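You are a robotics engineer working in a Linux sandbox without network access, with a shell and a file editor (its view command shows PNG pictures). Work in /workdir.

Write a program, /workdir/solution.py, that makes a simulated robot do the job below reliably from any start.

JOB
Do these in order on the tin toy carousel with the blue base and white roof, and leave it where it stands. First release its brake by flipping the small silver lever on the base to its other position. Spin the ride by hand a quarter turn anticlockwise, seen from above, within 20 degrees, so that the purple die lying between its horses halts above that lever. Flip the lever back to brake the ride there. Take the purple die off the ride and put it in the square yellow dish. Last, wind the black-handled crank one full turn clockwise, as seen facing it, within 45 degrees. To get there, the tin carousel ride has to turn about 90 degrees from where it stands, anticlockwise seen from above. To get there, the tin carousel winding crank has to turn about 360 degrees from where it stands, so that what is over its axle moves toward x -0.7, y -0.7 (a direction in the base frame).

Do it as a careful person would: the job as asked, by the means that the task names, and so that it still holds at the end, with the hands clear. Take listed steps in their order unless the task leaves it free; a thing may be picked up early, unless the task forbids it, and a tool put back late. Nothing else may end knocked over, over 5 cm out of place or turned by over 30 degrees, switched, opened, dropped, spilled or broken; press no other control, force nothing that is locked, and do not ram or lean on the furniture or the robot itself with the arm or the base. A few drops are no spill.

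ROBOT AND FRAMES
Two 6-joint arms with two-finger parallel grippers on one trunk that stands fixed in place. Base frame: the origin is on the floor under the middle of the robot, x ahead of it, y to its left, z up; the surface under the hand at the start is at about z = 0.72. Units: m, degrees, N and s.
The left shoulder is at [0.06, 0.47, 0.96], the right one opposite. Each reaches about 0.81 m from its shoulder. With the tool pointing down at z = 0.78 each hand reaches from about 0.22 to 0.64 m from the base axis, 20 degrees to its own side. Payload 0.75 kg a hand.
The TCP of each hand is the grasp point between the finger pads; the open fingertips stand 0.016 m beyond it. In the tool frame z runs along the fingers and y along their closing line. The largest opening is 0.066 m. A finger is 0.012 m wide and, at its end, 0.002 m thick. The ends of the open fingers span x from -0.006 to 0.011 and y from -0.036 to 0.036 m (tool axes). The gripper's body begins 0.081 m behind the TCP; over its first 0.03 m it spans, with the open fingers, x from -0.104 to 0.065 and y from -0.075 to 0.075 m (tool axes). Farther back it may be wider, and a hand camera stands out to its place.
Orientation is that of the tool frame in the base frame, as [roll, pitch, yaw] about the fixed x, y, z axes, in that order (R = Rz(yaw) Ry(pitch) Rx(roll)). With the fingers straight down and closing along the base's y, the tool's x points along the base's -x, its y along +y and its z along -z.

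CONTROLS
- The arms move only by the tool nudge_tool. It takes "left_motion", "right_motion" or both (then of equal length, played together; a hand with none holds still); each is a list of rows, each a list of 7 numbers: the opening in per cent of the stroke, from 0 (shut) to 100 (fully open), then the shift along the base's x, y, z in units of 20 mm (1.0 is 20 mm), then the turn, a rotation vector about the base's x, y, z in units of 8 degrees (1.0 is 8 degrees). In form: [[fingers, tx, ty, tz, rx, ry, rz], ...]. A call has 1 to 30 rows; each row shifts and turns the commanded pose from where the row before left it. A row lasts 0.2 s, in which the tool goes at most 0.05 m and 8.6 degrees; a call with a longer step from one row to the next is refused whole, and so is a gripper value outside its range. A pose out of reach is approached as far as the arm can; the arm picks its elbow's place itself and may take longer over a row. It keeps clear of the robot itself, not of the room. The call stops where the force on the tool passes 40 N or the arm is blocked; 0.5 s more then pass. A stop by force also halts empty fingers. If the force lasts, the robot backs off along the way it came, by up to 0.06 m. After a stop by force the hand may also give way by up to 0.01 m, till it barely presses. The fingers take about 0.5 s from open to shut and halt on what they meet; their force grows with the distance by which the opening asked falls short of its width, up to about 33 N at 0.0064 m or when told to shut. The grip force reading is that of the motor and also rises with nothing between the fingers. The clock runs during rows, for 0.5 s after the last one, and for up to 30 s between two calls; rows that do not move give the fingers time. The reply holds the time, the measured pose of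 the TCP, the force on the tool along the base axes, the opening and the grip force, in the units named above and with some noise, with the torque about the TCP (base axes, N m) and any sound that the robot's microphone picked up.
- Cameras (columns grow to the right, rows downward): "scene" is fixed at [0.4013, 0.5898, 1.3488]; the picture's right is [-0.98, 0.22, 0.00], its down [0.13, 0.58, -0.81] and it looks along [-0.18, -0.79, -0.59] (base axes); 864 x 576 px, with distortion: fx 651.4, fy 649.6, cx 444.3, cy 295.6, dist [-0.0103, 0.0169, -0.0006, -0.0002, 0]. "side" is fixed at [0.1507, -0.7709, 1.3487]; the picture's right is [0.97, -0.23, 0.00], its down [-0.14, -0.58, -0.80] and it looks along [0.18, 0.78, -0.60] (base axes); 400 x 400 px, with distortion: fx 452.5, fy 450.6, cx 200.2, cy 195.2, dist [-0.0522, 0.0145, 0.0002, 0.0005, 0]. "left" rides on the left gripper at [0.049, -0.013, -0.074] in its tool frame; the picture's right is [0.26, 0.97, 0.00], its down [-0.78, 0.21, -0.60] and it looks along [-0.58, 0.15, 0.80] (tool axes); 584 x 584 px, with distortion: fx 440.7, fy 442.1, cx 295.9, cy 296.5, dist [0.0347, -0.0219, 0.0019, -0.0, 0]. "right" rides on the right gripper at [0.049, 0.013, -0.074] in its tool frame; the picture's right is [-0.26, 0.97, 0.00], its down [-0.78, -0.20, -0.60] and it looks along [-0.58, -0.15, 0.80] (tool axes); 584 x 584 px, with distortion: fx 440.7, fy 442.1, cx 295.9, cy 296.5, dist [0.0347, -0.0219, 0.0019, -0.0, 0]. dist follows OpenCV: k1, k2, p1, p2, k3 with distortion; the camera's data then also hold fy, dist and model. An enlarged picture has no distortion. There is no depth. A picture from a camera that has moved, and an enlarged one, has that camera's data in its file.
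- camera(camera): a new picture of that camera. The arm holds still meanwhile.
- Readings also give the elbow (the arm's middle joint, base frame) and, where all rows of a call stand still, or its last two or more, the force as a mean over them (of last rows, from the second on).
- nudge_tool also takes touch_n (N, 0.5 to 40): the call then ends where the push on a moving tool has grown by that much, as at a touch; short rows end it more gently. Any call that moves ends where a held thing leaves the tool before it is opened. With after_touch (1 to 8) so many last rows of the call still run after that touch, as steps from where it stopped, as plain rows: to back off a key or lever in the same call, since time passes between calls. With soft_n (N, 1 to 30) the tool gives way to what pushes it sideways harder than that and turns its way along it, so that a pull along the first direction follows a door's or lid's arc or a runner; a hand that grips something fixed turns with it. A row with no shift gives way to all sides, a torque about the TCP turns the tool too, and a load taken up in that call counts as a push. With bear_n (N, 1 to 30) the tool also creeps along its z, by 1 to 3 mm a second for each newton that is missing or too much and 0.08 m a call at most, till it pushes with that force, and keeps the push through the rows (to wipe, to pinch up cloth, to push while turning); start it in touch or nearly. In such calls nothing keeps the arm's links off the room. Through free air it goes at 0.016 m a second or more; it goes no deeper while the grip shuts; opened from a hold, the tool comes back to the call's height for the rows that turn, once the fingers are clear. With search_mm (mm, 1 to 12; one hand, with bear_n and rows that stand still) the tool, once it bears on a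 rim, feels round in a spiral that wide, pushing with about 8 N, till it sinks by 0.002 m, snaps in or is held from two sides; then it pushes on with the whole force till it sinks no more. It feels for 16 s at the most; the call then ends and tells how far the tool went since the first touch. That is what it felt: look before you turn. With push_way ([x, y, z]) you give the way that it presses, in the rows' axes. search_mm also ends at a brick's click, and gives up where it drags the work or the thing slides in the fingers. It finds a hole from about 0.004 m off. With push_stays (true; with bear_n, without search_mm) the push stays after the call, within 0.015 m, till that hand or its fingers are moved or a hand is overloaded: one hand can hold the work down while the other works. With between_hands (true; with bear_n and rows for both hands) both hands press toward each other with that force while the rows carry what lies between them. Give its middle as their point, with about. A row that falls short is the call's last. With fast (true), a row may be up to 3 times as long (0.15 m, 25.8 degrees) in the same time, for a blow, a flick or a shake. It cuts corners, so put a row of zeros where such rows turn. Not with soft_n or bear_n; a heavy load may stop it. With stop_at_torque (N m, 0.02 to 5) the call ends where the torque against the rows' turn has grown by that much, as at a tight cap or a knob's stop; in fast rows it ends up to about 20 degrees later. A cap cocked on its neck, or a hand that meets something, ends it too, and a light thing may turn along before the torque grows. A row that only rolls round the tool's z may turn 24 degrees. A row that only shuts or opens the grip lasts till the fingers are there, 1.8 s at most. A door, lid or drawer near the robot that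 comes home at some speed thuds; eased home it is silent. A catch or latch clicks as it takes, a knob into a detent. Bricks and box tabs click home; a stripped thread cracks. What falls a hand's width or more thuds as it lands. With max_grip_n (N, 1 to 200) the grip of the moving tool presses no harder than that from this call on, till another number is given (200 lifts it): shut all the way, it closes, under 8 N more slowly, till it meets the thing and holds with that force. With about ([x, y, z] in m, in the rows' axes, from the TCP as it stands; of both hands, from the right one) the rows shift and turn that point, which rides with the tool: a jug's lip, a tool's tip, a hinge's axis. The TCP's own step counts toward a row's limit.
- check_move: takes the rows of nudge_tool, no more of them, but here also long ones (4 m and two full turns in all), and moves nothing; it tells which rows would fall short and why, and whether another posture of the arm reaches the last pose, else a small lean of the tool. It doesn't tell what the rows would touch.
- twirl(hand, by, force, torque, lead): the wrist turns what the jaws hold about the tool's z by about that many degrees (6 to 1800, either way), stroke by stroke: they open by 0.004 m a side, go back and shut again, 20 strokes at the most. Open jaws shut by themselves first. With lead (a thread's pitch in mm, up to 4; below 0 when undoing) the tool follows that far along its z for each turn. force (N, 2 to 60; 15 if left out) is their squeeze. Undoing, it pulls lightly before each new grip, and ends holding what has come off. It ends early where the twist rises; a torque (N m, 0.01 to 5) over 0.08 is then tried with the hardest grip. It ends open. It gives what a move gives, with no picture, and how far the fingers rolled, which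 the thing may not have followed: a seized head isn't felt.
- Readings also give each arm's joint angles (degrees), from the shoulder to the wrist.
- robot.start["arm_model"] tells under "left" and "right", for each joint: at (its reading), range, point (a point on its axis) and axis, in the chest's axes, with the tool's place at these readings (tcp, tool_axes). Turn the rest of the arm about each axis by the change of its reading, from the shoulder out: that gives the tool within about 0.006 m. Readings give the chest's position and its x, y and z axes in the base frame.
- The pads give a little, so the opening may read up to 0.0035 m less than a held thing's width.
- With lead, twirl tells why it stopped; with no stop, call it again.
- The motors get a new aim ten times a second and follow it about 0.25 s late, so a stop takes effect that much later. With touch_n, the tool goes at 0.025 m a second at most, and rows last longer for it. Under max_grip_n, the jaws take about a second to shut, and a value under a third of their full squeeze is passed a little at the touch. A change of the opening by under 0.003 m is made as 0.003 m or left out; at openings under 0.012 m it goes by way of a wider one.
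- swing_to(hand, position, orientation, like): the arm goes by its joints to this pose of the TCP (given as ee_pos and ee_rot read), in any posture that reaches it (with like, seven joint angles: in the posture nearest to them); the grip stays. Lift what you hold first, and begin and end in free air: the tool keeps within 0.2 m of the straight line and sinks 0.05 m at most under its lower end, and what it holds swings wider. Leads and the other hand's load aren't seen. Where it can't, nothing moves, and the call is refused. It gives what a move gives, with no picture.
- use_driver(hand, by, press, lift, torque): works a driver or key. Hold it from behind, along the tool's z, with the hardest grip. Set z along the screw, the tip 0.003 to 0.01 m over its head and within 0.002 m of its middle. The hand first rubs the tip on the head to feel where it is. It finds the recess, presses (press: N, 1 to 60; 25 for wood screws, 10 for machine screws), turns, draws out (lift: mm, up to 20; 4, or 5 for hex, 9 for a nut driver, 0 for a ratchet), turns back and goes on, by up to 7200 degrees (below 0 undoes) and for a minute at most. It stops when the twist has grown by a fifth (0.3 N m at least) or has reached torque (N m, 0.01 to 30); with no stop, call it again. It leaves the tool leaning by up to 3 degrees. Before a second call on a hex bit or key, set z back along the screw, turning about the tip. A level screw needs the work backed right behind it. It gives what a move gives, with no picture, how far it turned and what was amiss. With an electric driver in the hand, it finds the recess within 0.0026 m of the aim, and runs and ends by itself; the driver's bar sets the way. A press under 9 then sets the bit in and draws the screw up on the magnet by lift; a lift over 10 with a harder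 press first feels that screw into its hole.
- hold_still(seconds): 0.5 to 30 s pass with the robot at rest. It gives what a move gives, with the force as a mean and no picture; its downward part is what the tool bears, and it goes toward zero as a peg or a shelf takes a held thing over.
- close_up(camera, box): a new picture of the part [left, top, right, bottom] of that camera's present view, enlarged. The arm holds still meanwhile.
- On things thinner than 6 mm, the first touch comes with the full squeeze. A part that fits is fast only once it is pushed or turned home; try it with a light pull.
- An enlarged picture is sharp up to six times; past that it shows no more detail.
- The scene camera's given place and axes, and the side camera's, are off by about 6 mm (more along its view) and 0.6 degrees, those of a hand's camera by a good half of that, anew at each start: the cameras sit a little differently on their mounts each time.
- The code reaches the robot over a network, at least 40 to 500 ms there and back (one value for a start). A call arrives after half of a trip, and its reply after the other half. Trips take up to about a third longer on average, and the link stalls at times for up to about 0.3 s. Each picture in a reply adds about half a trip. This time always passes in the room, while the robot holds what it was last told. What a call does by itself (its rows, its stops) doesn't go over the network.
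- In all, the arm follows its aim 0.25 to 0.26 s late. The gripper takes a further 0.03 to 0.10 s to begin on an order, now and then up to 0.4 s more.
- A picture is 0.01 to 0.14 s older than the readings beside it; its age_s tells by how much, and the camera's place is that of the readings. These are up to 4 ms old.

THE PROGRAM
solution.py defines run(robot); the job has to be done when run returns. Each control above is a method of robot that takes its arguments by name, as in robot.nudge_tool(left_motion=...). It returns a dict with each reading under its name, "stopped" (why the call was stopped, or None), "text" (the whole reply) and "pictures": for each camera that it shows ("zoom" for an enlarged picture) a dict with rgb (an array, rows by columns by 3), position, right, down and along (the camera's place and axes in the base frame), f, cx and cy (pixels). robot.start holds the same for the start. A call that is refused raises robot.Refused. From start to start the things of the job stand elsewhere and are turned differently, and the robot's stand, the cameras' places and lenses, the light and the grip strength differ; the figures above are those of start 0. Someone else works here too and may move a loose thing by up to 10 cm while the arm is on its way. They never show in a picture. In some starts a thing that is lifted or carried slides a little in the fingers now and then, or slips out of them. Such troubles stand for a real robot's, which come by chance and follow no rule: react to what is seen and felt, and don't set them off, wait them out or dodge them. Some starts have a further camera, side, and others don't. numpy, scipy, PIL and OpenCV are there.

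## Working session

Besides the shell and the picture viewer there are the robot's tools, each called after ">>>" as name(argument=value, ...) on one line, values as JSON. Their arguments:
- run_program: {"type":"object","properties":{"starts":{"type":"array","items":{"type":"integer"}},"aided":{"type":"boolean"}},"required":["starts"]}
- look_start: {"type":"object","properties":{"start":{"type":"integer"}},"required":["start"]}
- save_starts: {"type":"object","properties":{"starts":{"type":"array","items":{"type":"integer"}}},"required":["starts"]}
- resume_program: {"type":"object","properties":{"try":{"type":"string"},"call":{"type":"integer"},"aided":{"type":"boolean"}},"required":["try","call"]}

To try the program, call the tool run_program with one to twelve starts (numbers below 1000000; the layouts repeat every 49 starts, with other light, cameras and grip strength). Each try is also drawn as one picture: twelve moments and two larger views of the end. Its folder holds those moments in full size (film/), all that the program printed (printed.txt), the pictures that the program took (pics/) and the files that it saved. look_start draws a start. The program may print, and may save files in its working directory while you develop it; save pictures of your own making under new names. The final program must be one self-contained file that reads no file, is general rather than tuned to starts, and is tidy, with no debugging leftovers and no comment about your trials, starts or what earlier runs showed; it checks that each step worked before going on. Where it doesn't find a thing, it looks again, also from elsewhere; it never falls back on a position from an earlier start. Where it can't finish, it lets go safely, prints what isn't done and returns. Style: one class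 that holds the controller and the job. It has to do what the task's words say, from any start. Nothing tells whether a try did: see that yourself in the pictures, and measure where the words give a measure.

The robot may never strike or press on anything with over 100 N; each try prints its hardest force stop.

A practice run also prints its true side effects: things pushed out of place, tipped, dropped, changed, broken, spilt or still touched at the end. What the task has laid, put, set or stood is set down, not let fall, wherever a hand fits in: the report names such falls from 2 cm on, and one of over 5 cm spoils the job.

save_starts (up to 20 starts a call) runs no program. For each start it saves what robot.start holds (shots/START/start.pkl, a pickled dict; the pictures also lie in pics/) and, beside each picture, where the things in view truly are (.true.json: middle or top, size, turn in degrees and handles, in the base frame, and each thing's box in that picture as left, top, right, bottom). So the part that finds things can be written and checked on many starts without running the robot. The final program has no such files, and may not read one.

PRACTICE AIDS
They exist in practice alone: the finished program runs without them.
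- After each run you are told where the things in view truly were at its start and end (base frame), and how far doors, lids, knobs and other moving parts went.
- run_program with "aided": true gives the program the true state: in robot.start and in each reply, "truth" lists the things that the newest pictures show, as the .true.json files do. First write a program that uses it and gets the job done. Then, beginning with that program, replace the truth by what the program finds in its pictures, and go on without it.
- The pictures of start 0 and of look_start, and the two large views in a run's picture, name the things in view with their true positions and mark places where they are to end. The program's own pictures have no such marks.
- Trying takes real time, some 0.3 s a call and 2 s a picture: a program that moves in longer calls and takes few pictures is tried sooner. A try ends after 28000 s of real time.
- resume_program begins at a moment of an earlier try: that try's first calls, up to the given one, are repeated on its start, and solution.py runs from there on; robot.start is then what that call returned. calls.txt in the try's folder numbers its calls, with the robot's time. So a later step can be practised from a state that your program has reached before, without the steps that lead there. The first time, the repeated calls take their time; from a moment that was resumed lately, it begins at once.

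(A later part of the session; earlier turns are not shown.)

View /workdir/dev/m1.png

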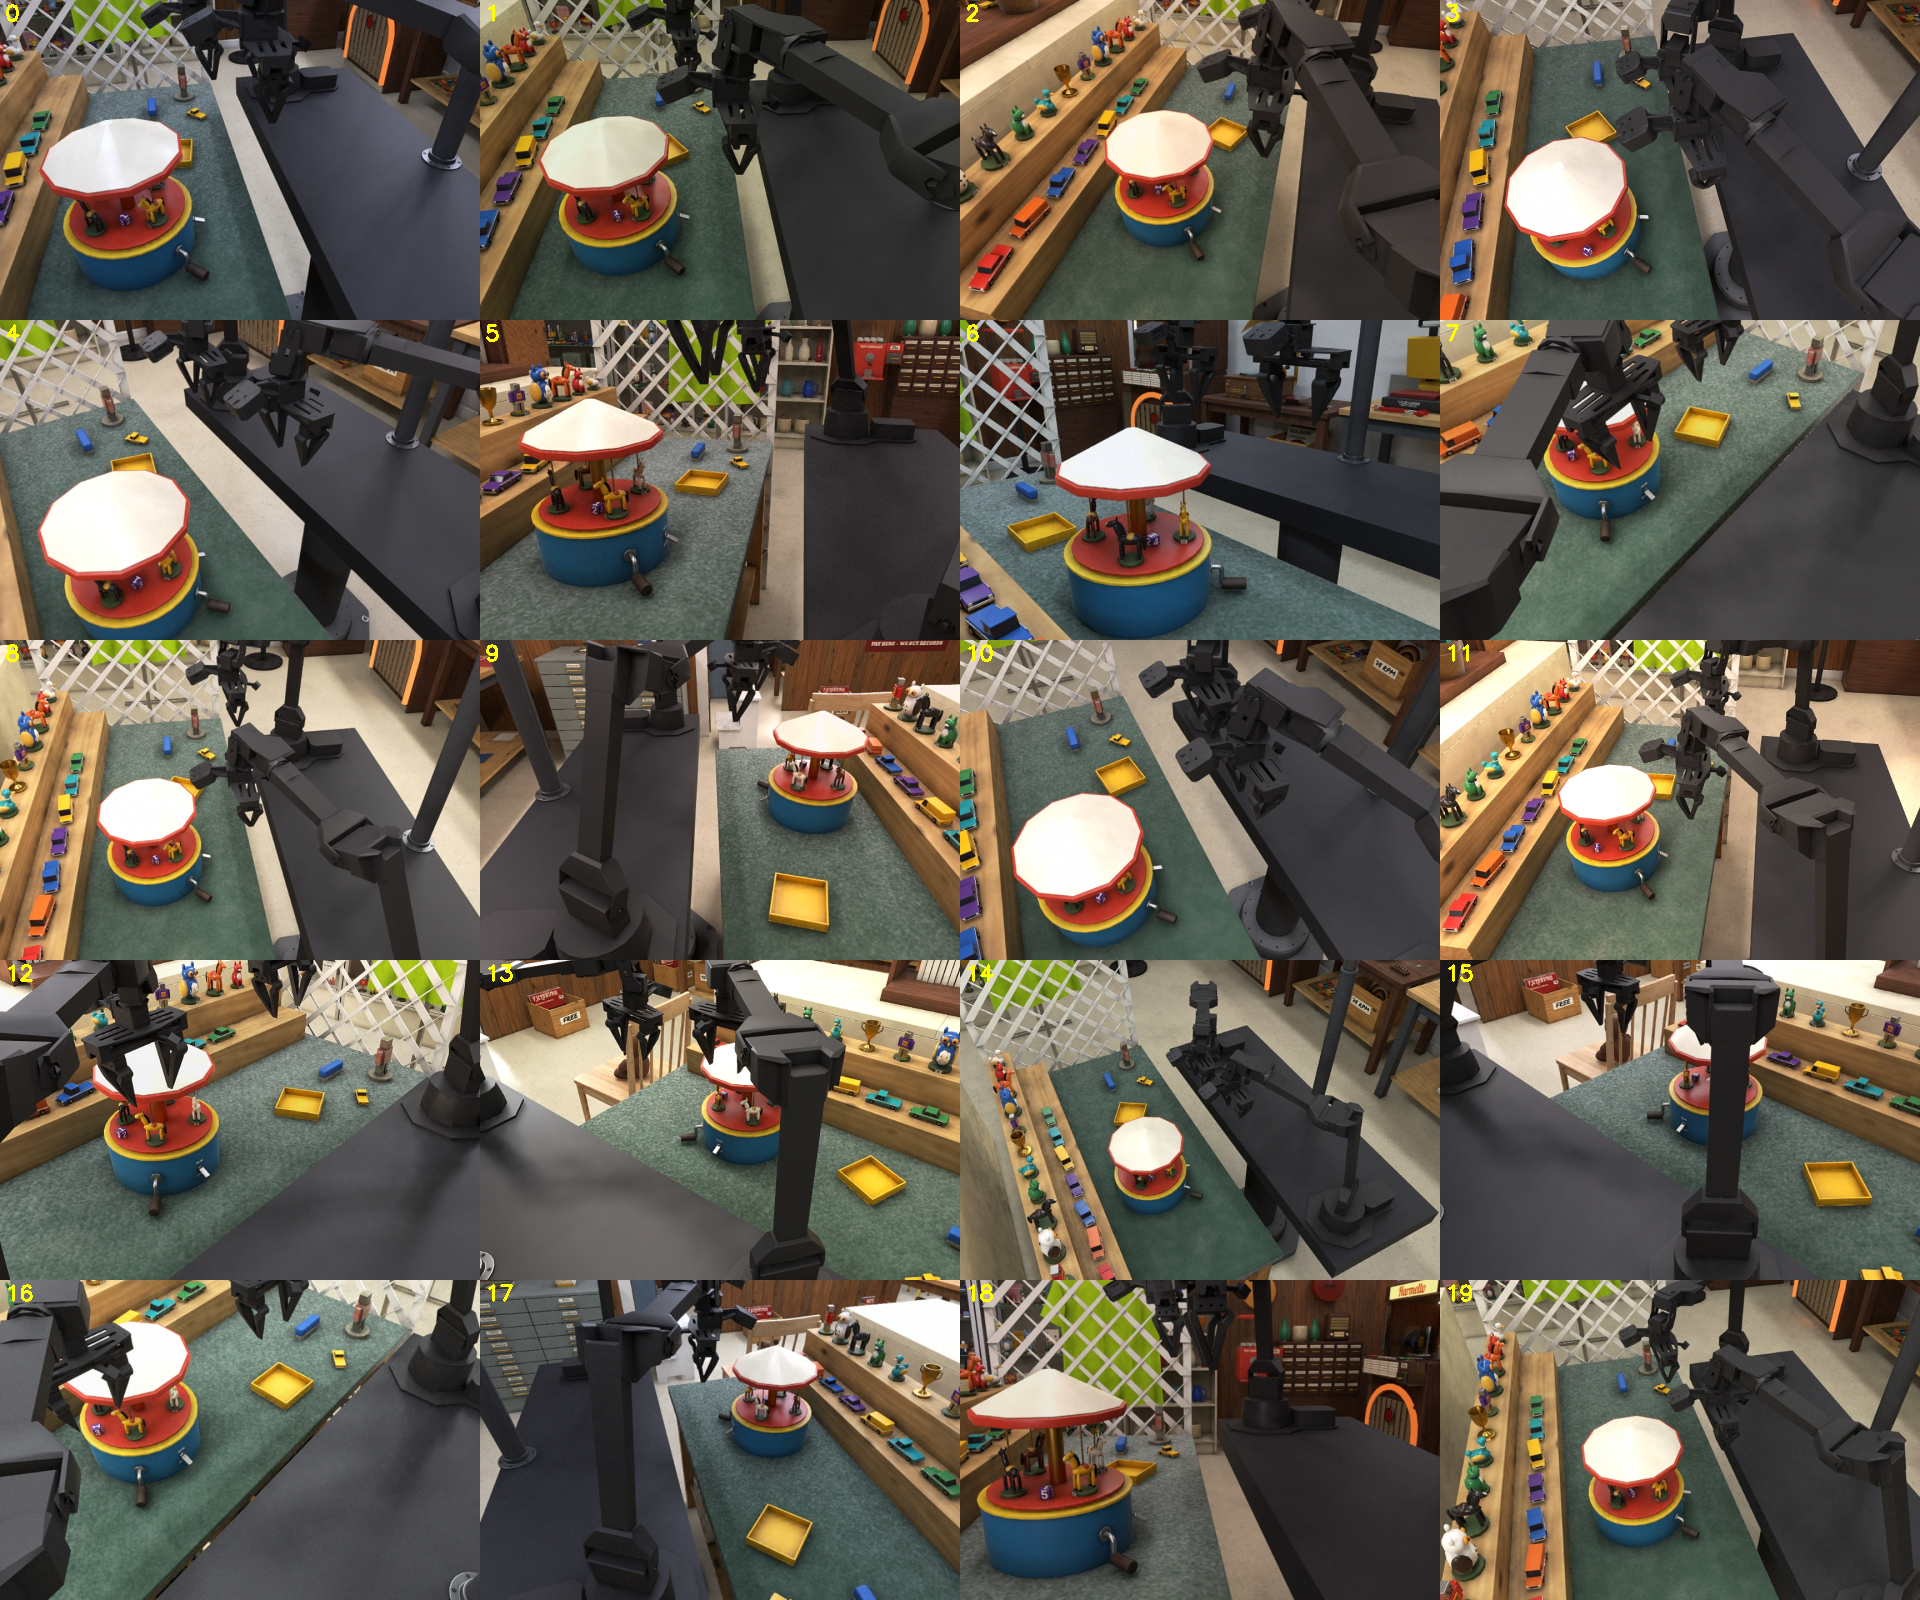

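View /workdir/dev/m2.png

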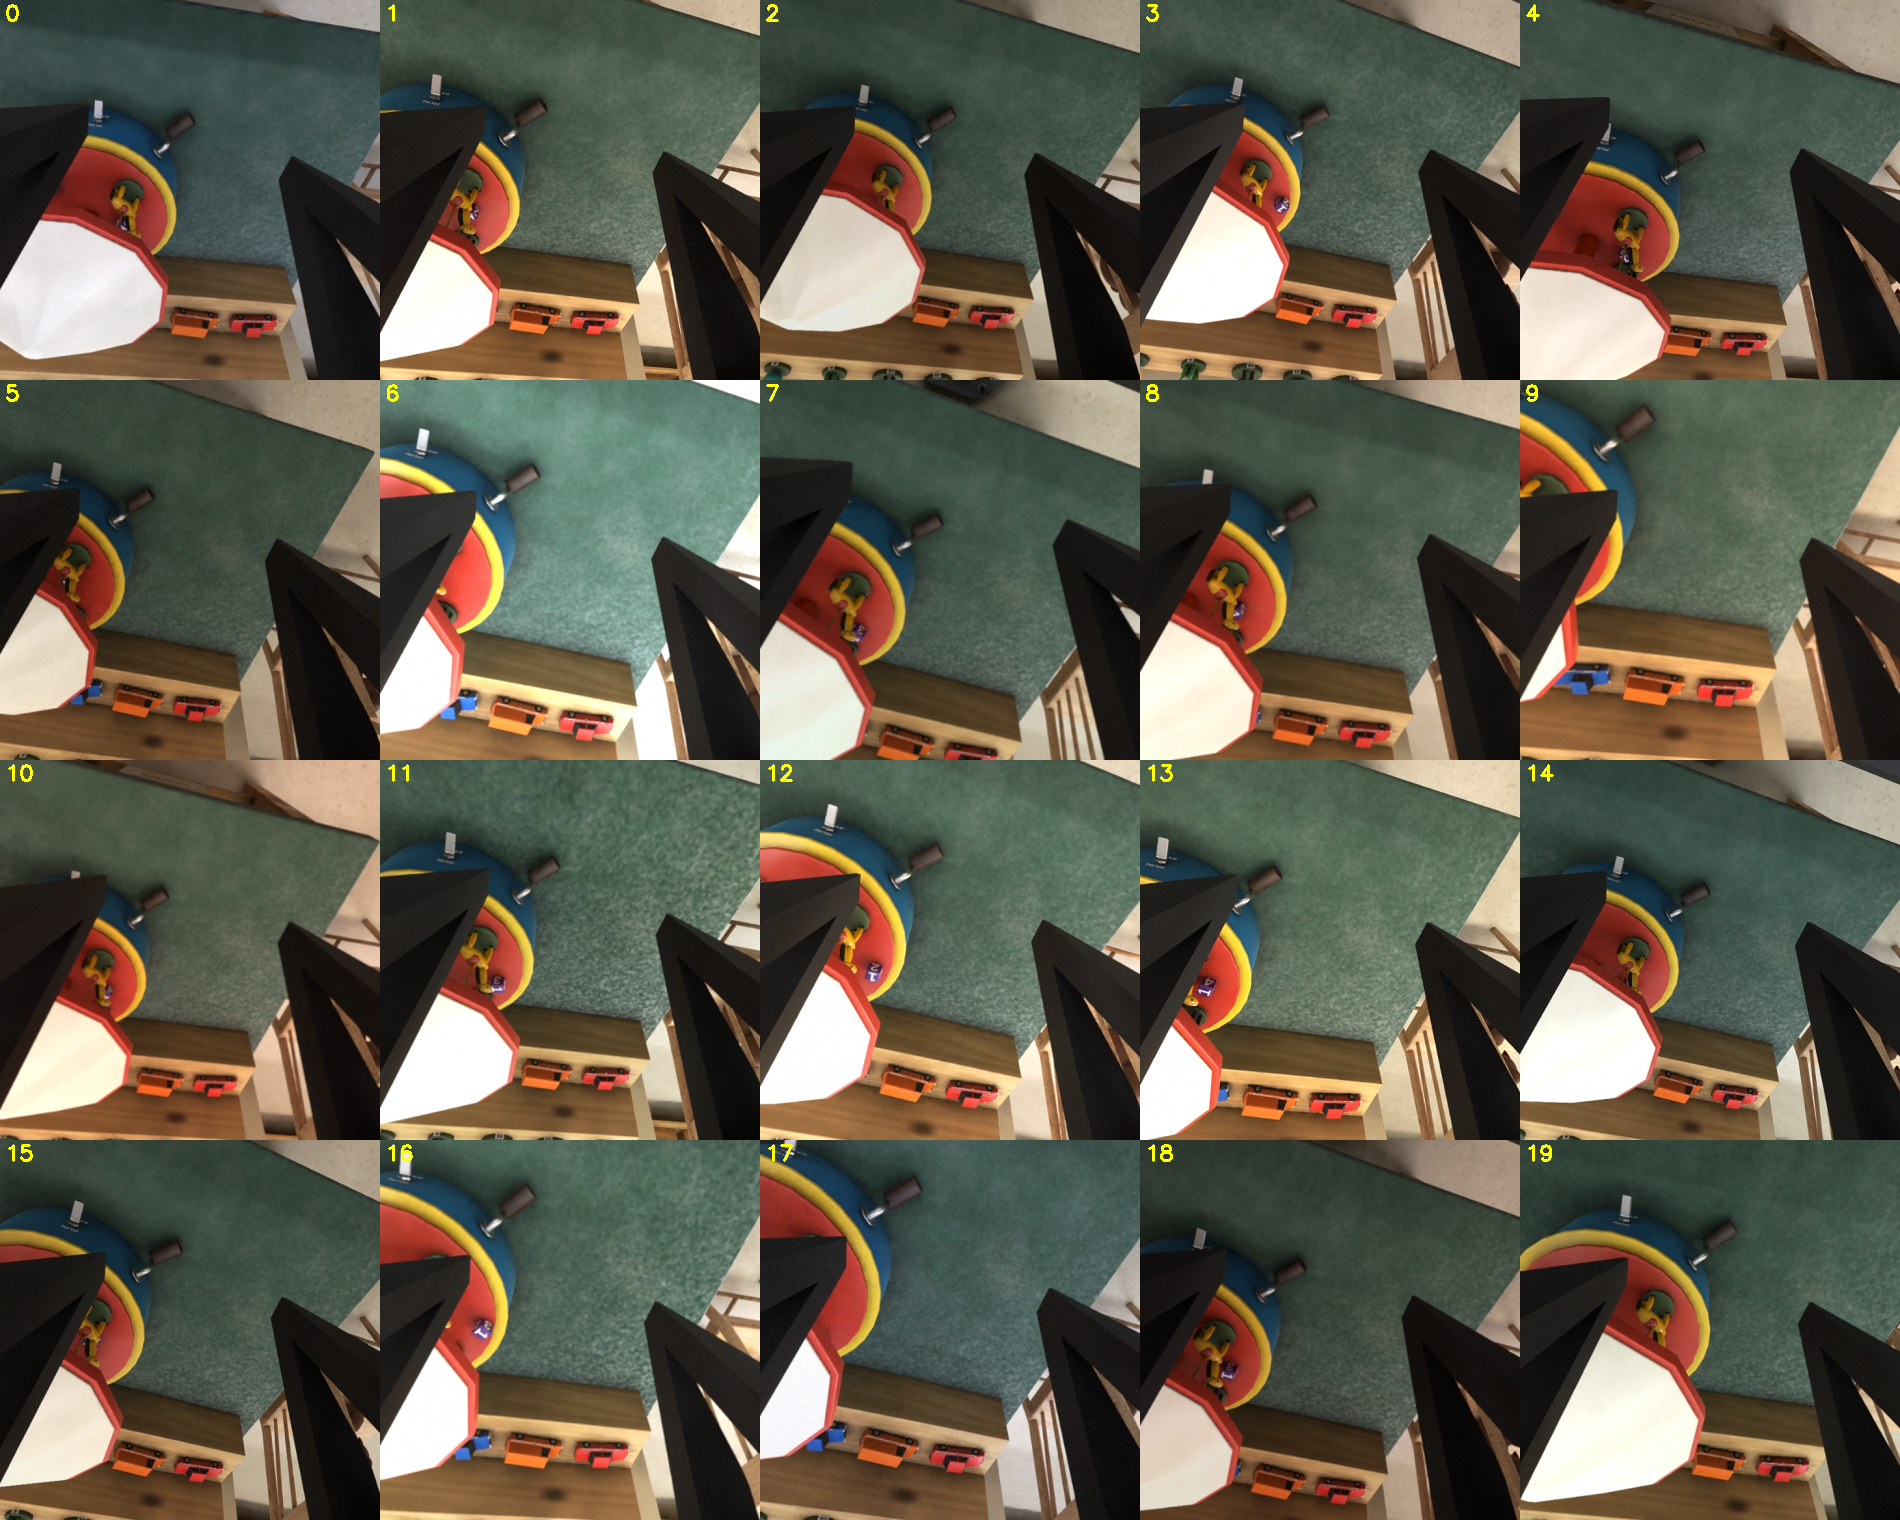

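>>> save_starts(starts=[20,21,22,23,24,25,26,27,28,29,30,31,32,33,34,35,36,37,38])

```text
shots/20: start.pkl, pics/000_scene.true.json, pics/000_right.true.json, pics/000_left.true.json, pics/000_side.true.json
shots/21: start.pkl, pics/000_scene.true.json, pics/000_right.true.json, pics/000_left.true.json, pics/000_side.true.json
shots/22: start.pkl, pics/000_scene.true.json, pics/000_right.true.json, pics/000_left.true.json, pics/000_side.true.json
shots/23: start.pkl, pics/000_scene.true.json, pics/000_right.true.json, pics/000_left.true.json, pics/000_side.true.json
shots/24: start.pkl, pics/000_scene.true.json, pics/000_right.true.json, pics/000_left.true.json, pics/000_side.true.json
shots/25: start.pkl, pics/000_scene.true.json, pics/000_right.true.json, pics/000_left.true.json, pics/000_side.true.json
shots/26: start.pkl, pics/000_scene.true.json, pics/000_right.true.json, pics/000_left.true.json, pics/000_side.true.json
shots/27: start.pkl, pics/000_scene.true.json, pics/000_right.true.json, pics/000_left.true.json, pics/000_side.true.json
shots/28: start.pkl, pics/000_scene.true.json, pics/000_right.true.json, pics/000_left.true.json, pics/000_side.true.json
shots/29: start.pkl, pics/000_scene.true.json, pics/000_right.true.json, pics/000_left.true.json, pics/000_side.true.json
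shots/30: start.pkl, pics/000_scene.true.json, pics/000_right.true.json, pics/000_left.true.json, pics/000_side.true.json
shots/31: start.pkl, pics/000_scene.true.json, pics/000_right.true.json, pics/000_left.true.json, pics/000_side.true.json
shots/32: start.pkl, pics/000_scene.true.json, pics/000_right.true.json, pics/000_left.true.json, pics/000_side.true.json
shots/33: start.pkl, pics/000_scene.true.json, pics/000_right.true.json, pics/000_left.true.json, pics/000_side.true.json
shots/34: start.pkl, pics/000_scene.true.json, pics/000_right.true.json, pics/000_left.true.json, pics/000_side.true.json
shots/35: start.pkl, pics/000_scene.true.json, pics/000_right.true.json, pics/000_left.true.json, pics/000_side.true.json
shots/36: start.pkl, pics/000_scene.true.json, pics/000_right.true.json, pics/000_left.true.json, pics/000_side.true.json
shots/37: start.pkl, pics/000_scene.true.json, pics/000_right.true.json, pics/000_left.true.json, pics/000_side.true.json
shots/38: start.pkl, pics/000_scene.true.json, pics/000_right.true.json, pics/000_left.true.json, pics/000_side.true.json
```

```bash
cd /workdir; cat > dev/summ.py <<'E'
import pickle, json, glob, sys, os
import numpy as np
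for s in sorted(int(x) for x in os.listdir('shots')):
    st=pickle.load(open(f'shots/{s}/start.pkl','rb'))
    th={}
    for f in glob.glob(f'shots/{s}/pics/*.true.json'):
        for t in json.load(open(f))['things']:
            th[t['name']]=t
    c=np.array(th['tin carousel ride']['centre'])
    d=np.array(th['game die']['centre'])-c
    lv=np.array(th['tin carousel brake lever']['pivot'])-c
    di=th['finished badge dish']
    print(s,len(st['pictures']),'c',c,'lev',lv.round(3)[:2],'die r %.3f ang %.0f yaw %.0f z %.3f'%(np.hypot(*d[:2]),np.degrees(np.arctan2(d[1],d[0])),th['game die']['yaw']%90,th['game die']['centre'][2]),'dish',di['centre'],(np.array(di['centre'])-c).round(3)[:2],'scene',st['pictures']['scene']['position'].round(2),st['pictures']['scene']['rgb'].shape[:2], 'side',st['pictures'].get('side',{}).get('position',np.zeros(3)).round(2), st['pictures']['left']['f'],[n for n in th if 'toy' in n])
E
python3 dev/summ.py
```

```text
0 4 c [0.52 0.   0.95] lev [-0.126  0.001] die r 0.049 ang 85 yaw 51 z 0.843 dish [0.428, -0.324, 0.732] [-0.092 -0.324] scene [0.4  0.59 1.35] (576, 864) side [ 0.15 -0.77  1.35] 440.7 []
1 4 c [ 0.52 -0.05  0.95] lev [-0.126  0.001] die r 0.064 ang 97 yaw 21 z 0.843 dish [0.455, -0.35, 0.732] [-0.065 -0.3  ] scene [0.32 0.54 1.4 ] (576, 864) side [ 0.18 -0.9   1.18] 440.7 []
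2 4 c [0.52 0.   0.95] lev [-0.126  0.001] die r 0.038 ang 90 yaw 11 z 0.843 dish [0.439, -0.361, 0.732] [-0.081 -0.361] scene [0.26 0.53 1.45] (576, 864) side [1.13 0.61 1.3 ] 440.7 []
3 4 c [0.52 0.   0.95] lev [-0.126  0.001] die r 0.103 ang 96 yaw 55 z 0.843 dish [0.512, -0.349, 0.732] [-0.008 -0.349] scene [0.35 0.42 1.58] (576, 864) side [0.77 0.78 2.16] 440.7 []
4 4 c [0.57 0.   0.95] lev [-0.126  0.001] die r 0.055 ang 81 yaw 28 z 0.843 dish [0.445, -0.399, 0.732] [-0.125 -0.399] scene [0.61 0.49 1.43] (576, 864) side [0.86 1.03 1.89] 440.7 []
5 4 c [0.57 0.1  0.95] lev [-0.126  0.001] die r 0.055 ang 109 yaw 80 z 0.843 dish [0.457, -0.269, 0.732] [-0.113 -0.369] scene [0.21 0.76 1.17] (576, 864) side [0.38 0.11 1.73] 440.7 []
6 4 c [ 0.52 -0.05  0.95] lev [-0.126  0.001] die r 0.037 ang 93 yaw 1 z 0.843 dish [0.552, -0.405, 0.732] [ 0.032 -0.355] scene [0.87 0.47 1.16] (576, 864) side [0.28 0.69 1.16] 440.7 []
7 4 c [ 0.52 -0.05  0.95] lev [-0.126  0.001] die r 0.073 ang 78 yaw 55 z 0.843 dish [0.46, -0.346, 0.732] [-0.06  -0.296] scene [-0.08  0.39  1.45] (576, 864) side [ 0.44 -0.08  1.72] 440.7 []
8 4 c [ 0.52 -0.1   0.95] lev [-0.126  0.001] die r 0.065 ang 94 yaw 26 z 0.843 dish [0.437, -0.439, 0.732] [-0.083 -0.339] scene [0.4  0.74 1.71] (576, 864) side [0.34 0.66 1.08] 440.7 []
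9 4 c [0.52 0.05 0.95] lev [-0.126  0.001] die r 0.066 ang 102 yaw 45 z 0.843 dish [0.411, -0.309, 0.732] [-0.109 -0.359] scene [ 0.23 -0.77  1.32] (576, 864) side [-0.4   0.69  1.49] 440.7 []
10 4 c [ 0.57 -0.05  0.95] lev [-0.126  0.001] die r 0.067 ang 89 yaw 41 z 0.843 dish [0.425, -0.432, 0.732] [-0.145 -0.382] scene [0.51 0.4  1.54] (576, 864) side [ 0.1  -0.86  1.34] 440.7 []
11 4 c [0.57 0.   0.95] lev [-0.126  0.001] die r 0.085 ang 79 yaw 11 z 0.843 dish [0.532, -0.365, 0.732] [-0.038 -0.365] scene [0.23 0.84 1.61] (576, 864) side [-0.17  0.49  1.2 ] 440.7 []
12 4 c [0.52 0.   0.95] lev [-0.126  0.001] die r 0.095 ang 83 yaw 1 z 0.843 dish [0.434, -0.404, 0.732] [-0.086 -0.404] scene [-0.17  0.44  1.38] (576, 864) side [0.63 0.5  1.88] 440.7 []
13 4 c [ 0.52 -0.1   0.95] lev [-0.126  0.001] die r 0.076 ang 95 yaw 77 z 0.843 dish [0.553, -0.47, 0.732] [ 0.033 -0.37 ] scene [-0.26 -0.58  1.46] (576, 864) side [-0.13  0.54  1.14] 440.7 []
14 4 c [0.52 0.   0.95] lev [-0.126  0.001] die r 0.050 ang 71 yaw 30 z 0.843 dish [0.464, -0.383, 0.732] [-0.056 -0.383] scene [0.76 0.91 2.04] (576, 864) side [0.31 0.56 1.43] 440.7 []
15 4 c [ 0.52 -0.1   0.95] lev [-0.126  0.001] die r 0.062 ang 104 yaw 17 z 0.843 dish [0.5, -0.483, 0.732] [-0.02  -0.383] scene [-0.24 -0.68  1.42] (576, 864) side [0.49 0.05 2.11] 440.7 []
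16 4 c [0.52 0.05 0.95] lev [-0.126  0.001] die r 0.102 ang 86 yaw 51 z 0.843 dish [0.385, -0.309, 0.732] [-0.135 -0.359] scene [-0.07  0.41  1.48] (576, 864) side [0.7  0.66 1.73] 440.7 []
17 4 c [0.52 0.05 0.95] lev [-0.126  0.001] die r 0.026 ang 113 yaw 35 z 0.843 dish [0.387, -0.341, 0.732] [-0.133 -0.391] scene [ 0.14 -0.76  1.38] (576, 864) side [-0.04  0.38  1.53] 440.7 []
18 4 c [ 0.52 -0.05  0.95] lev [-0.126  0.001] die r 0.076 ang 91 yaw 83 z 0.843 dish [0.441, -0.417, 0.732] [-0.079 -0.367] scene [0.32 0.68 1.08] (576, 864) side [0.48 0.13 2.06] 440.7 []
19 4 c [ 0.47 -0.05  0.95] lev [-0.126  0.001] die r 0.040 ang 65 yaw 17 z 0.843 dish [0.427, -0.382, 0.732] [-0.043 -0.332] scene [0.54 0.73 1.68] (576, 864) side [-0.44  0.78  1.28] 440.7 ['toy van']
20 4 c [0.57 0.   0.95] lev [-0.126  0.001] die r 0.044 ang 76 yaw 89 z 0.843 dish [0.397, -0.352, 0.732] [-0.173 -0.352] scene [0.33 0.6  1.36] (576, 864) side [ 0.43 -0.22  1.74] 440.7 []
21 4 c [ 0.52 -0.05  0.95] lev [-0.126  0.001] die r 0.057 ang 83 yaw 62 z 0.843 dish [0.441, -0.423, 0.732] [-0.079 -0.373] scene [0.44 0.5  1.45] (576, 864) side [0.41 1.4  1.29] 440.7 []
22 4 c [0.52 0.05 0.95] lev [-0.126  0.001] die r 0.052 ang 79 yaw 15 z 0.843 dish [0.5, -0.308, 0.732] [-0.02  -0.358] scene [0.33 0.74 1.12] (576, 864) side [-0.25  0.53  1.12] 440.7 []
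23 4 c [ 0.52 -0.05  0.95] lev [-0.126  0.001] die r 0.074 ang 92 yaw 33 z 0.843 dish [0.399, -0.378, 0.732] [-0.121 -0.328] scene [0.44 0.38 1.55] (576, 864) side [ 0.06 -0.82  1.34] 440.7 []
24 4 c [0.57 0.   0.95] lev [-0.126  0.001] die r 0.044 ang 94 yaw 55 z 0.843 dish [0.394, -0.364, 0.732] [-0.176 -0.364] scene [0.6  0.5  1.41] (576, 864) side [0.86 1.05 1.85] 440.7 []
25 4 c [ 0.52 -0.1   0.95] lev [-0.126  0.001] die r 0.088 ang 102 yaw 22 z 0.843 dish [0.527, -0.416, 0.732] [ 0.007 -0.316] scene [ 0.14 -0.9   1.33] (576, 864) side [0.2  0.58 1.33] 440.7 []
26 4 c [ 0.57 -0.05  0.95] lev [-0.126  0.001] die r 0.038 ang 90 yaw 1 z 0.843 dish [0.408, -0.359, 0.732] [-0.162 -0.309] scene [0.49 0.55 1.36] (576, 864) side [ 0.28 -0.04  1.73] 440.7 []
27 4 c [ 0.52 -0.05  0.95] lev [-0.126  0.001] die r 0.044 ang 77 yaw 3 z 0.843 dish [0.503, -0.439, 0.732] [-0.017 -0.389] scene [0.55 0.65 1.79] (576, 864) side [0.16 0.69 1.06] 440.7 []
28 4 c [0.52 0.   0.95] lev [-0.126  0.001] die r 0.049 ang 91 yaw 6 z 0.843 dish [0.338, -0.331, 0.732] [-0.182 -0.331] scene [0.37 0.56 1.4 ] (576, 864) side [0.47 0.23 2.03] 440.7 []
29 4 c [ 0.57 -0.1   0.95] lev [-0.126  0.001] die r 0.105 ang 100 yaw 57 z 0.843 dish [0.536, -0.464, 0.732] [-0.034 -0.364] scene [0.37 0.74 1.69] (576, 864) side [1.08 0.5  1.59] 440.7 []
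30 4 c [ 0.52 -0.05  0.95] lev [-0.126  0.001] die r 0.032 ang 94 yaw 40 z 0.843 dish [0.469, -0.416, 0.732] [-0.051 -0.366] scene [0.55 1.02 1.97] (576, 864) side [0.05 0.63 1.17] 440.7 []
31 4 c [0.57 0.   0.95] lev [-0.126  0.001] die r 0.049 ang 84 yaw 41 z 0.843 dish [0.406, -0.26, 0.732] [-0.164 -0.26 ] scene [0.35 0.59 1.36] (576, 864) side [0.38 1.2  1.79] 440.7 []
32 4 c [ 0.47 -0.05  0.95] lev [-0.126  0.001] die r 0.074 ang 75 yaw 75 z 0.843 dish [0.345, -0.429, 0.732] [-0.125 -0.379] scene [0.1  0.64 1.22] (576, 864) side [-0.06  0.22  2.03] 440.7 []
33 4 c [ 0.52 -0.1   0.95] lev [-0.126  0.001] die r 0.097 ang 82 yaw 7 z 0.843 dish [0.535, -0.45, 0.732] [ 0.015 -0.35 ] scene [0.67 0.61 1.77] (576, 864) side [1.17 0.59 1.32] 440.7 []
34 4 c [ 0.52 -0.05  0.95] lev [-0.126  0.001] die r 0.069 ang 99 yaw 46 z 0.843 dish [0.438, -0.435, 0.732] [-0.082 -0.385] scene [0.76 1.   1.91] (576, 864) side [0.28 0.51 1.44] 440.7 []
35 4 c [ 0.52 -0.05  0.95] lev [-0.126  0.001] die r 0.063 ang 72 yaw 66 z 0.843 dish [0.343, -0.344, 0.732] [-0.177 -0.294] scene [0.46 0.7  1.74] (576, 864) side [1.2  0.47 2.05] 440.7 []
36 4 c [ 0.52 -0.05  0.95] lev [-0.126  0.001] die r 0.064 ang 75 yaw 81 z 0.843 dish [0.374, -0.354, 0.732] [-0.146 -0.304] scene [-0.12  0.36  1.46] (576, 864) side [0.37 0.8  1.63] 440.7 []
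37 4 c [0.52 0.05 0.95] lev [-0.126  0.001] die r 0.034 ang 120 yaw 48 z 0.843 dish [0.548, -0.294, 0.732] [ 0.028 -0.344] scene [0.83 1.   1.14] (576, 864) side [0.12 0.   1.73] 440.7 []
38 4 c [0.52 0.   0.95] lev [-0.126  0.001] die r 0.096 ang 82 yaw 49 z 0.843 dish [0.481, -0.314, 0.732] [-0.039 -0.314] scene [-0.22  0.41  1.32] (576, 864) side [-0.43 -0.8   1.49] 440.7 []
```

```bash
cd /workdir; cat > solution.py <<'E'
import pickle, numpy as np
def run(robot):
    out=[]
    def keep(tag,r):
        print(tag, list(r['pictures']), r.get('time_s'))
        out.append((tag,r))
    p=robot.start['pictures']['scene']
    def proj(p,X):
        d=np.array(X)-p['position']; z=d@p['along']
        return np.array([p['cx']+p['f']*(d@p['right'])/z,p['cy']+p['f']*(d@p['down'])/z]),z
    tr={t['name']:t for t in robot.start['truth']}
    c=np.array(tr['tin carousel ride']['centre']); c[2]=0.86
    for cam in ('scene','side'):
        p=robot.start['pictures'][cam]
        H,W=p['rgb'].shape[:2]
        for tag,X,R in (('car',c,0.17),('crank',tr['tin carousel winding crank']['pivot'],0.09),('lever',tr['tin carousel brake lever']['pivot'],0.06)):
            u,z=proj(p,X); h=R*p['f']/z
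            box=[int(max(0,u[0]-h)),int(max(0,u[1]-h)),int(min(W,u[0]+h)),int(min(H,u[1]+h))]
            try:
                keep(cam+tag,robot.close_up(camera=cam,box=box))
            except robot.Refused as e: print('refused',e)
    r=robot.nudge_tool(left_motion=[[100,0,0,0.5,0,0,0]]*2)
    keep('nudge',r); print(r['text'])
    r=robot.hold_still(seconds=0.5); keep('hold',r); print(r['text'])
    r=robot.check_move(left_motion=[[100,0,0,-15,0,-5,0]]); print(r)
    r=robot.camera(camera='left'); keep('cam',r); print(r['text']); print(r.keys())
    pickle.dump(out,open('out.pkl','wb'))
E
```

```text
(no output)
```

>>> run_program(starts=[18], aided=true)

```text
start 18: the program ran to its end; ended at 5 s after 10 calls; force stops 0; side effects: none; picture: runs/003_start18/film.png
truly, at the start (base frame, m): tin carousel brake lever middle [0.38, -0.049, 0.763], turned to -0.0 degrees (shut 0.0, open 50.0); tin carousel ride middle [0.52, -0.05, 0.95], turned to -0.0 degrees (shut 0.0, open 360.0); game die middle [0.519, 0.026, 0.843], turned -7.0 degrees; finished badge dish middle [0.441, -0.417, 0.732], turned 67.0 degrees; tin carousel winding crank middle [0.404, 0.066, 0.744], turned to 0.0 degrees (shut 0.0, open 360.0); tin carousel middle [0.52, -0.05, 0.773], turned -135.0 degrees
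truly, at the end (base frame, m): tin carousel brake lever middle [0.38, -0.049, 0.763], turned to -0.0 degrees (shut 0.0, open 50.0); tin carousel ride middle [0.52, -0.05, 0.95], turned to -0.0 degrees (shut 0.0, open 360.0); game die middle [0.519, 0.026, 0.843], turned -7.0 degrees; finished badge dish middle [0.441, -0.417, 0.732], turned 67.0 degrees; tin carousel winding crank middle [0.404, 0.066, 0.744], turned to 0.0 degrees (shut 0.0, open 360.0); tin carousel middle [0.52, -0.05, 0.773], turned -135.0 degrees
truly, parts that move: tin carousel brake lever turns from 0 (shut) to 50 (open) degrees: -0 at the start, -0 to -0 on the way, -0 at the end; tin carousel ride turns from 0 (shut) to 360 (open) degrees: -0 at the start, -0 to -0 on the way, -0 at the end; tin carousel winding crank turns from 0 (shut) to 360 (open) degrees: 0 at the start, 0 to 0 on the way, 0 at the end
 [0.0, 1.0, 0.0], [0.0, 0.0, 1.0]]
hold [] 4.2
time_s: 4.2
left_ee_pos: [0.2733, 0.0977, 1.0753]
left_ee_rot: [179.4, -0.3, 179.9]
left_force: [-8.7, 14.8, -11.3]
left_mean force: [-7.74, 13.71, -10.3]
left_ft_torque: [-0.34, -0.32, 0.01]
left_gripper_width: 0.0659
left_grip_force: 0.1
left_joint angles: [60.2, 14.8, 0.0, 67.5, 0.0, 98.4, 60.1]
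left_elbow: [0.1271, 0.3539, 1.235]
right_ee_pos: [0.3199, -0.1527, 1.0557]
right_ee_rot: [-179.4, -0.3, 179.9]
right_force: [-2.0, -2.3, -2.6]
right_mean force: [-2.31, -2.4, -2.52]
right_ft_torque: [0.07, -0.19, -0.03]
right_gripper_width: 0.0659
right_grip_force: 0.1
right_joint angles: [50.7, 10.4, 0.0, 77.4, -0.1, 92.9, 50.7]
right_elbow: [0.131, -0.3829, 1.244]
chest position: [-0.0, 0.0, 0.9599]
chest axes: [[1.0, 0.0, 0.0], [0.0, 1.0, 0.0], [0.0, 0.0, 1.0]]
{'stopped': None, 'text': "left hand would fall short: row 1 (row 1: the arm would meet the robot's body; short by 0.027 m and 4.0 degrees; no clear posture reaches the last pose from here; it does with the tool turned by [0.0, 15.0, 0.0] degrees about the base axes)", 'left hand would fall short': "row 1 (row 1: the arm would meet the robot's body; short by 0.027 m and 4.0 degrees; no clear posture reaches the last pose from here; it does with the tool turned by [0.0, 15.0, 0.0] degrees about the base axes)", 'truth': [{'name': 'tin carousel brake lever', 'centre': [0.38, -0.049, 0.763], 'handles': [[0.374, -0.049, 0.761]], 'moves': 'turns', 'axis': [0.0, 1.0, 0.0], 'pivot': [0.394, -0.049, 0.77], 'now': -0.0, 'shut_open': [0.0, 50.0]}, {'name': 'tin carousel ride', 'centre': [0.52, -0.05, 0.95], 'moves': 'turns', 'axis': [0.0, 0.0, 1.0], 'pivot': [0.52, -0.05, 0.828], 'now': -0.0, 'shut_open': [0.0, 360.0]}, {'name': 'game die', 'centre': [0.519, 0.026, 0.843], 'size': [0.018, 0.018, 0.018], 'yaw': -7.0, 'tilt': 0, 'foot_top_z': [0.834, 0.852]}, {'name': 'finished badge dish', 'centre': [0.441, -0.417, 0.732], 'size': [0.12, 0.12, 0.025], 'yaw': 67.0, 'tilt': 0, 'foot_top_z': [0.72, 0.745]}, {'name': 'tin carousel winding crank', 'centre': [0.404, 0.066, 0.744], 'handles': [[0.398, 0.072, 0.739]], 'moves': 'turns',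 'axis': [0.71, -0.71, 0.0], 'pivot': [0.43, 0.04, 0.775], 'now': 0.0, 'shut_open': [0.0, 360.0]}, {'name': 'tin carousel', 'centre': [0.52, -0.05, 0.773], 'size': [0.256, 0.256, 0.106], 'yaw': -135.0, 'tilt': 0, 'foot_top_z': [0.72, 0.826]}], 'pictures': {}}
cam ['left'] None
taken
dict_keys(['stopped', 'text', 'taken', 'truth', 'pictures'])
```

```bash
cd /workdir; ls -R runs/003_start18; head -c 1800 runs/003_start18/printed.txt; cat runs/003_start18/calls.txt; cat runs/003_start18/pics/001*.json
```

```text
runs/003_start18:
calls.txt
film
film.png
out.pkl
pics
printed.txt
solution.py

runs/003_start18/film:
00_0s.png
01_0s.png
02_0s.png
03_0s.png
04_0s.png
05_0s.png
06_5s.png
07_5s.png
08_5s.png
09_5s.png
10_5s.png
11_5s.png

runs/003_start18/pics:
000_left.json
000_left.png
000_right.json
000_right.png
000_scene.json
000_scene.png
000_side.json
000_side.png
001_zoom.json
001_zoom.png
002_zoom.json
002_zoom.png
003_zoom.json
003_zoom.png
004_zoom.json
004_zoom.png
005_zoom.json
005_zoom.png
006_zoom.json
006_zoom.png
010_left.json
010_left.png
scenecar ['zoom'] None
scenecrank ['zoom'] None
scenelever ['zoom'] None
sidecar ['zoom'] None
sidecrank ['zoom'] None
sidelever ['zoom'] None
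nudge [] 3.0
time_s: 3.0
left_ee_pos: [0.2731, 0.098, 1.0739]
left_ee_rot: [179.3, -0.3, 179.9]
left_force: [-7.2, 12.6, -10.0]
left_ft_torque: [-0.28, -0.34, 0.0]
left_gripper_width: 0.0659
left_grip_force: 0.0
left_joint angles: [60.2, 14.8, 0.0, 67.8, 0.0, 98.2, 60.1]
left_elbow: [0.1271, 0.3539, 1.235]
right_ee_pos: [0.3199, -0.1527, 1.0557]
right_ee_rot: [-179.4, -0.3, 179.9]
right_force: [-3.1, -2.5, -3.1]
right_ft_torque: [0.1, -0.22, 0.0]
right_gripper_width: 0.0659
right_grip_force: 0.0
right_joint angles: [50.7, 10.4, 0.0, 77.4, -0.1, 92.9, 50.7]
right_elbow: [0.131, -0.3829, 1.244]
left joints allow a turn about the tool's z of: [230.0, -110.0]
chest position: [-0.0, 0.0, 0.9599]
chest axes: [[1.0, 0.0, 0.0], [0.0, 1.0, 0.0], [0.0, 0.0, 1.0]]
hold [] 4.2
time_s: 4.2
left_ee_pos: [0.2733, 0.0977, 1.0753]
left_ee_rot: [179.4, -0.3, 179.9]
left_force: [-8.7, 14.8, -11.3]
left_mean force: [-7.74, 13.71, -10.3]
left_ft_torque: [-0.34, -0.32, 0.01]
left_gripper_width: 0.0659
left_grip_force: 0.1
left_joint angles: [60.2, 14.8, 0.0, 67.5, 0.0, 98.4, 60.1]
left_elbow: [0.1271, 0.3539, 1.235]
right_ee_pos: [0.3199, -0.1527, 1.0557]
right_ee_rot: [-179.4, -0.3, 179.9]
right_force: [-2.0, -2.3, -2.6]
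right_mean force: [-2.31, -2.4, -2.52]
right_ft_torque: [0.07, -0.19, -0.03]
right_gripper_width: 0.0659
right_grip_force: 0.1
right_joint angles: [50.7, 10.4, 0.0, 77.4, -0.1, 92.9, 50.7]
right_elbow: [0.131, -0.3829, 1.244]
chest position: [-0.0, 0.0, 0.9599]
chest axes: [[1.0, 0.0, 0.0], [0.0, 1.0, 0.0], [0.0, 0.0, 1.0]]
{'stopped': None, 'text': "left hand would fall short: row 1 (row 1: the arm would meet the robot's body; short1 0.1 s close_up
2 0.5 s close_up
3 0.8 s close_up
4 1.1 s close_up
5 1.4 s close_up
6 1.8 s close_up
7 3.0 s nudge_tool
8 4.2 s hold_still
9 4.4 s check_move
10 4.6 s camera
{"position": [0.3207, 0.6796, 1.082], "right": [-0.9965, 0.0833, 0.0], "down": [0.0208, 0.2488, -0.9683], "along": [-0.0806, -0.965, -0.2497], "f": 1255.2, "cx": 726.3, "cy": 224.8, "age_s": 0.067}
```

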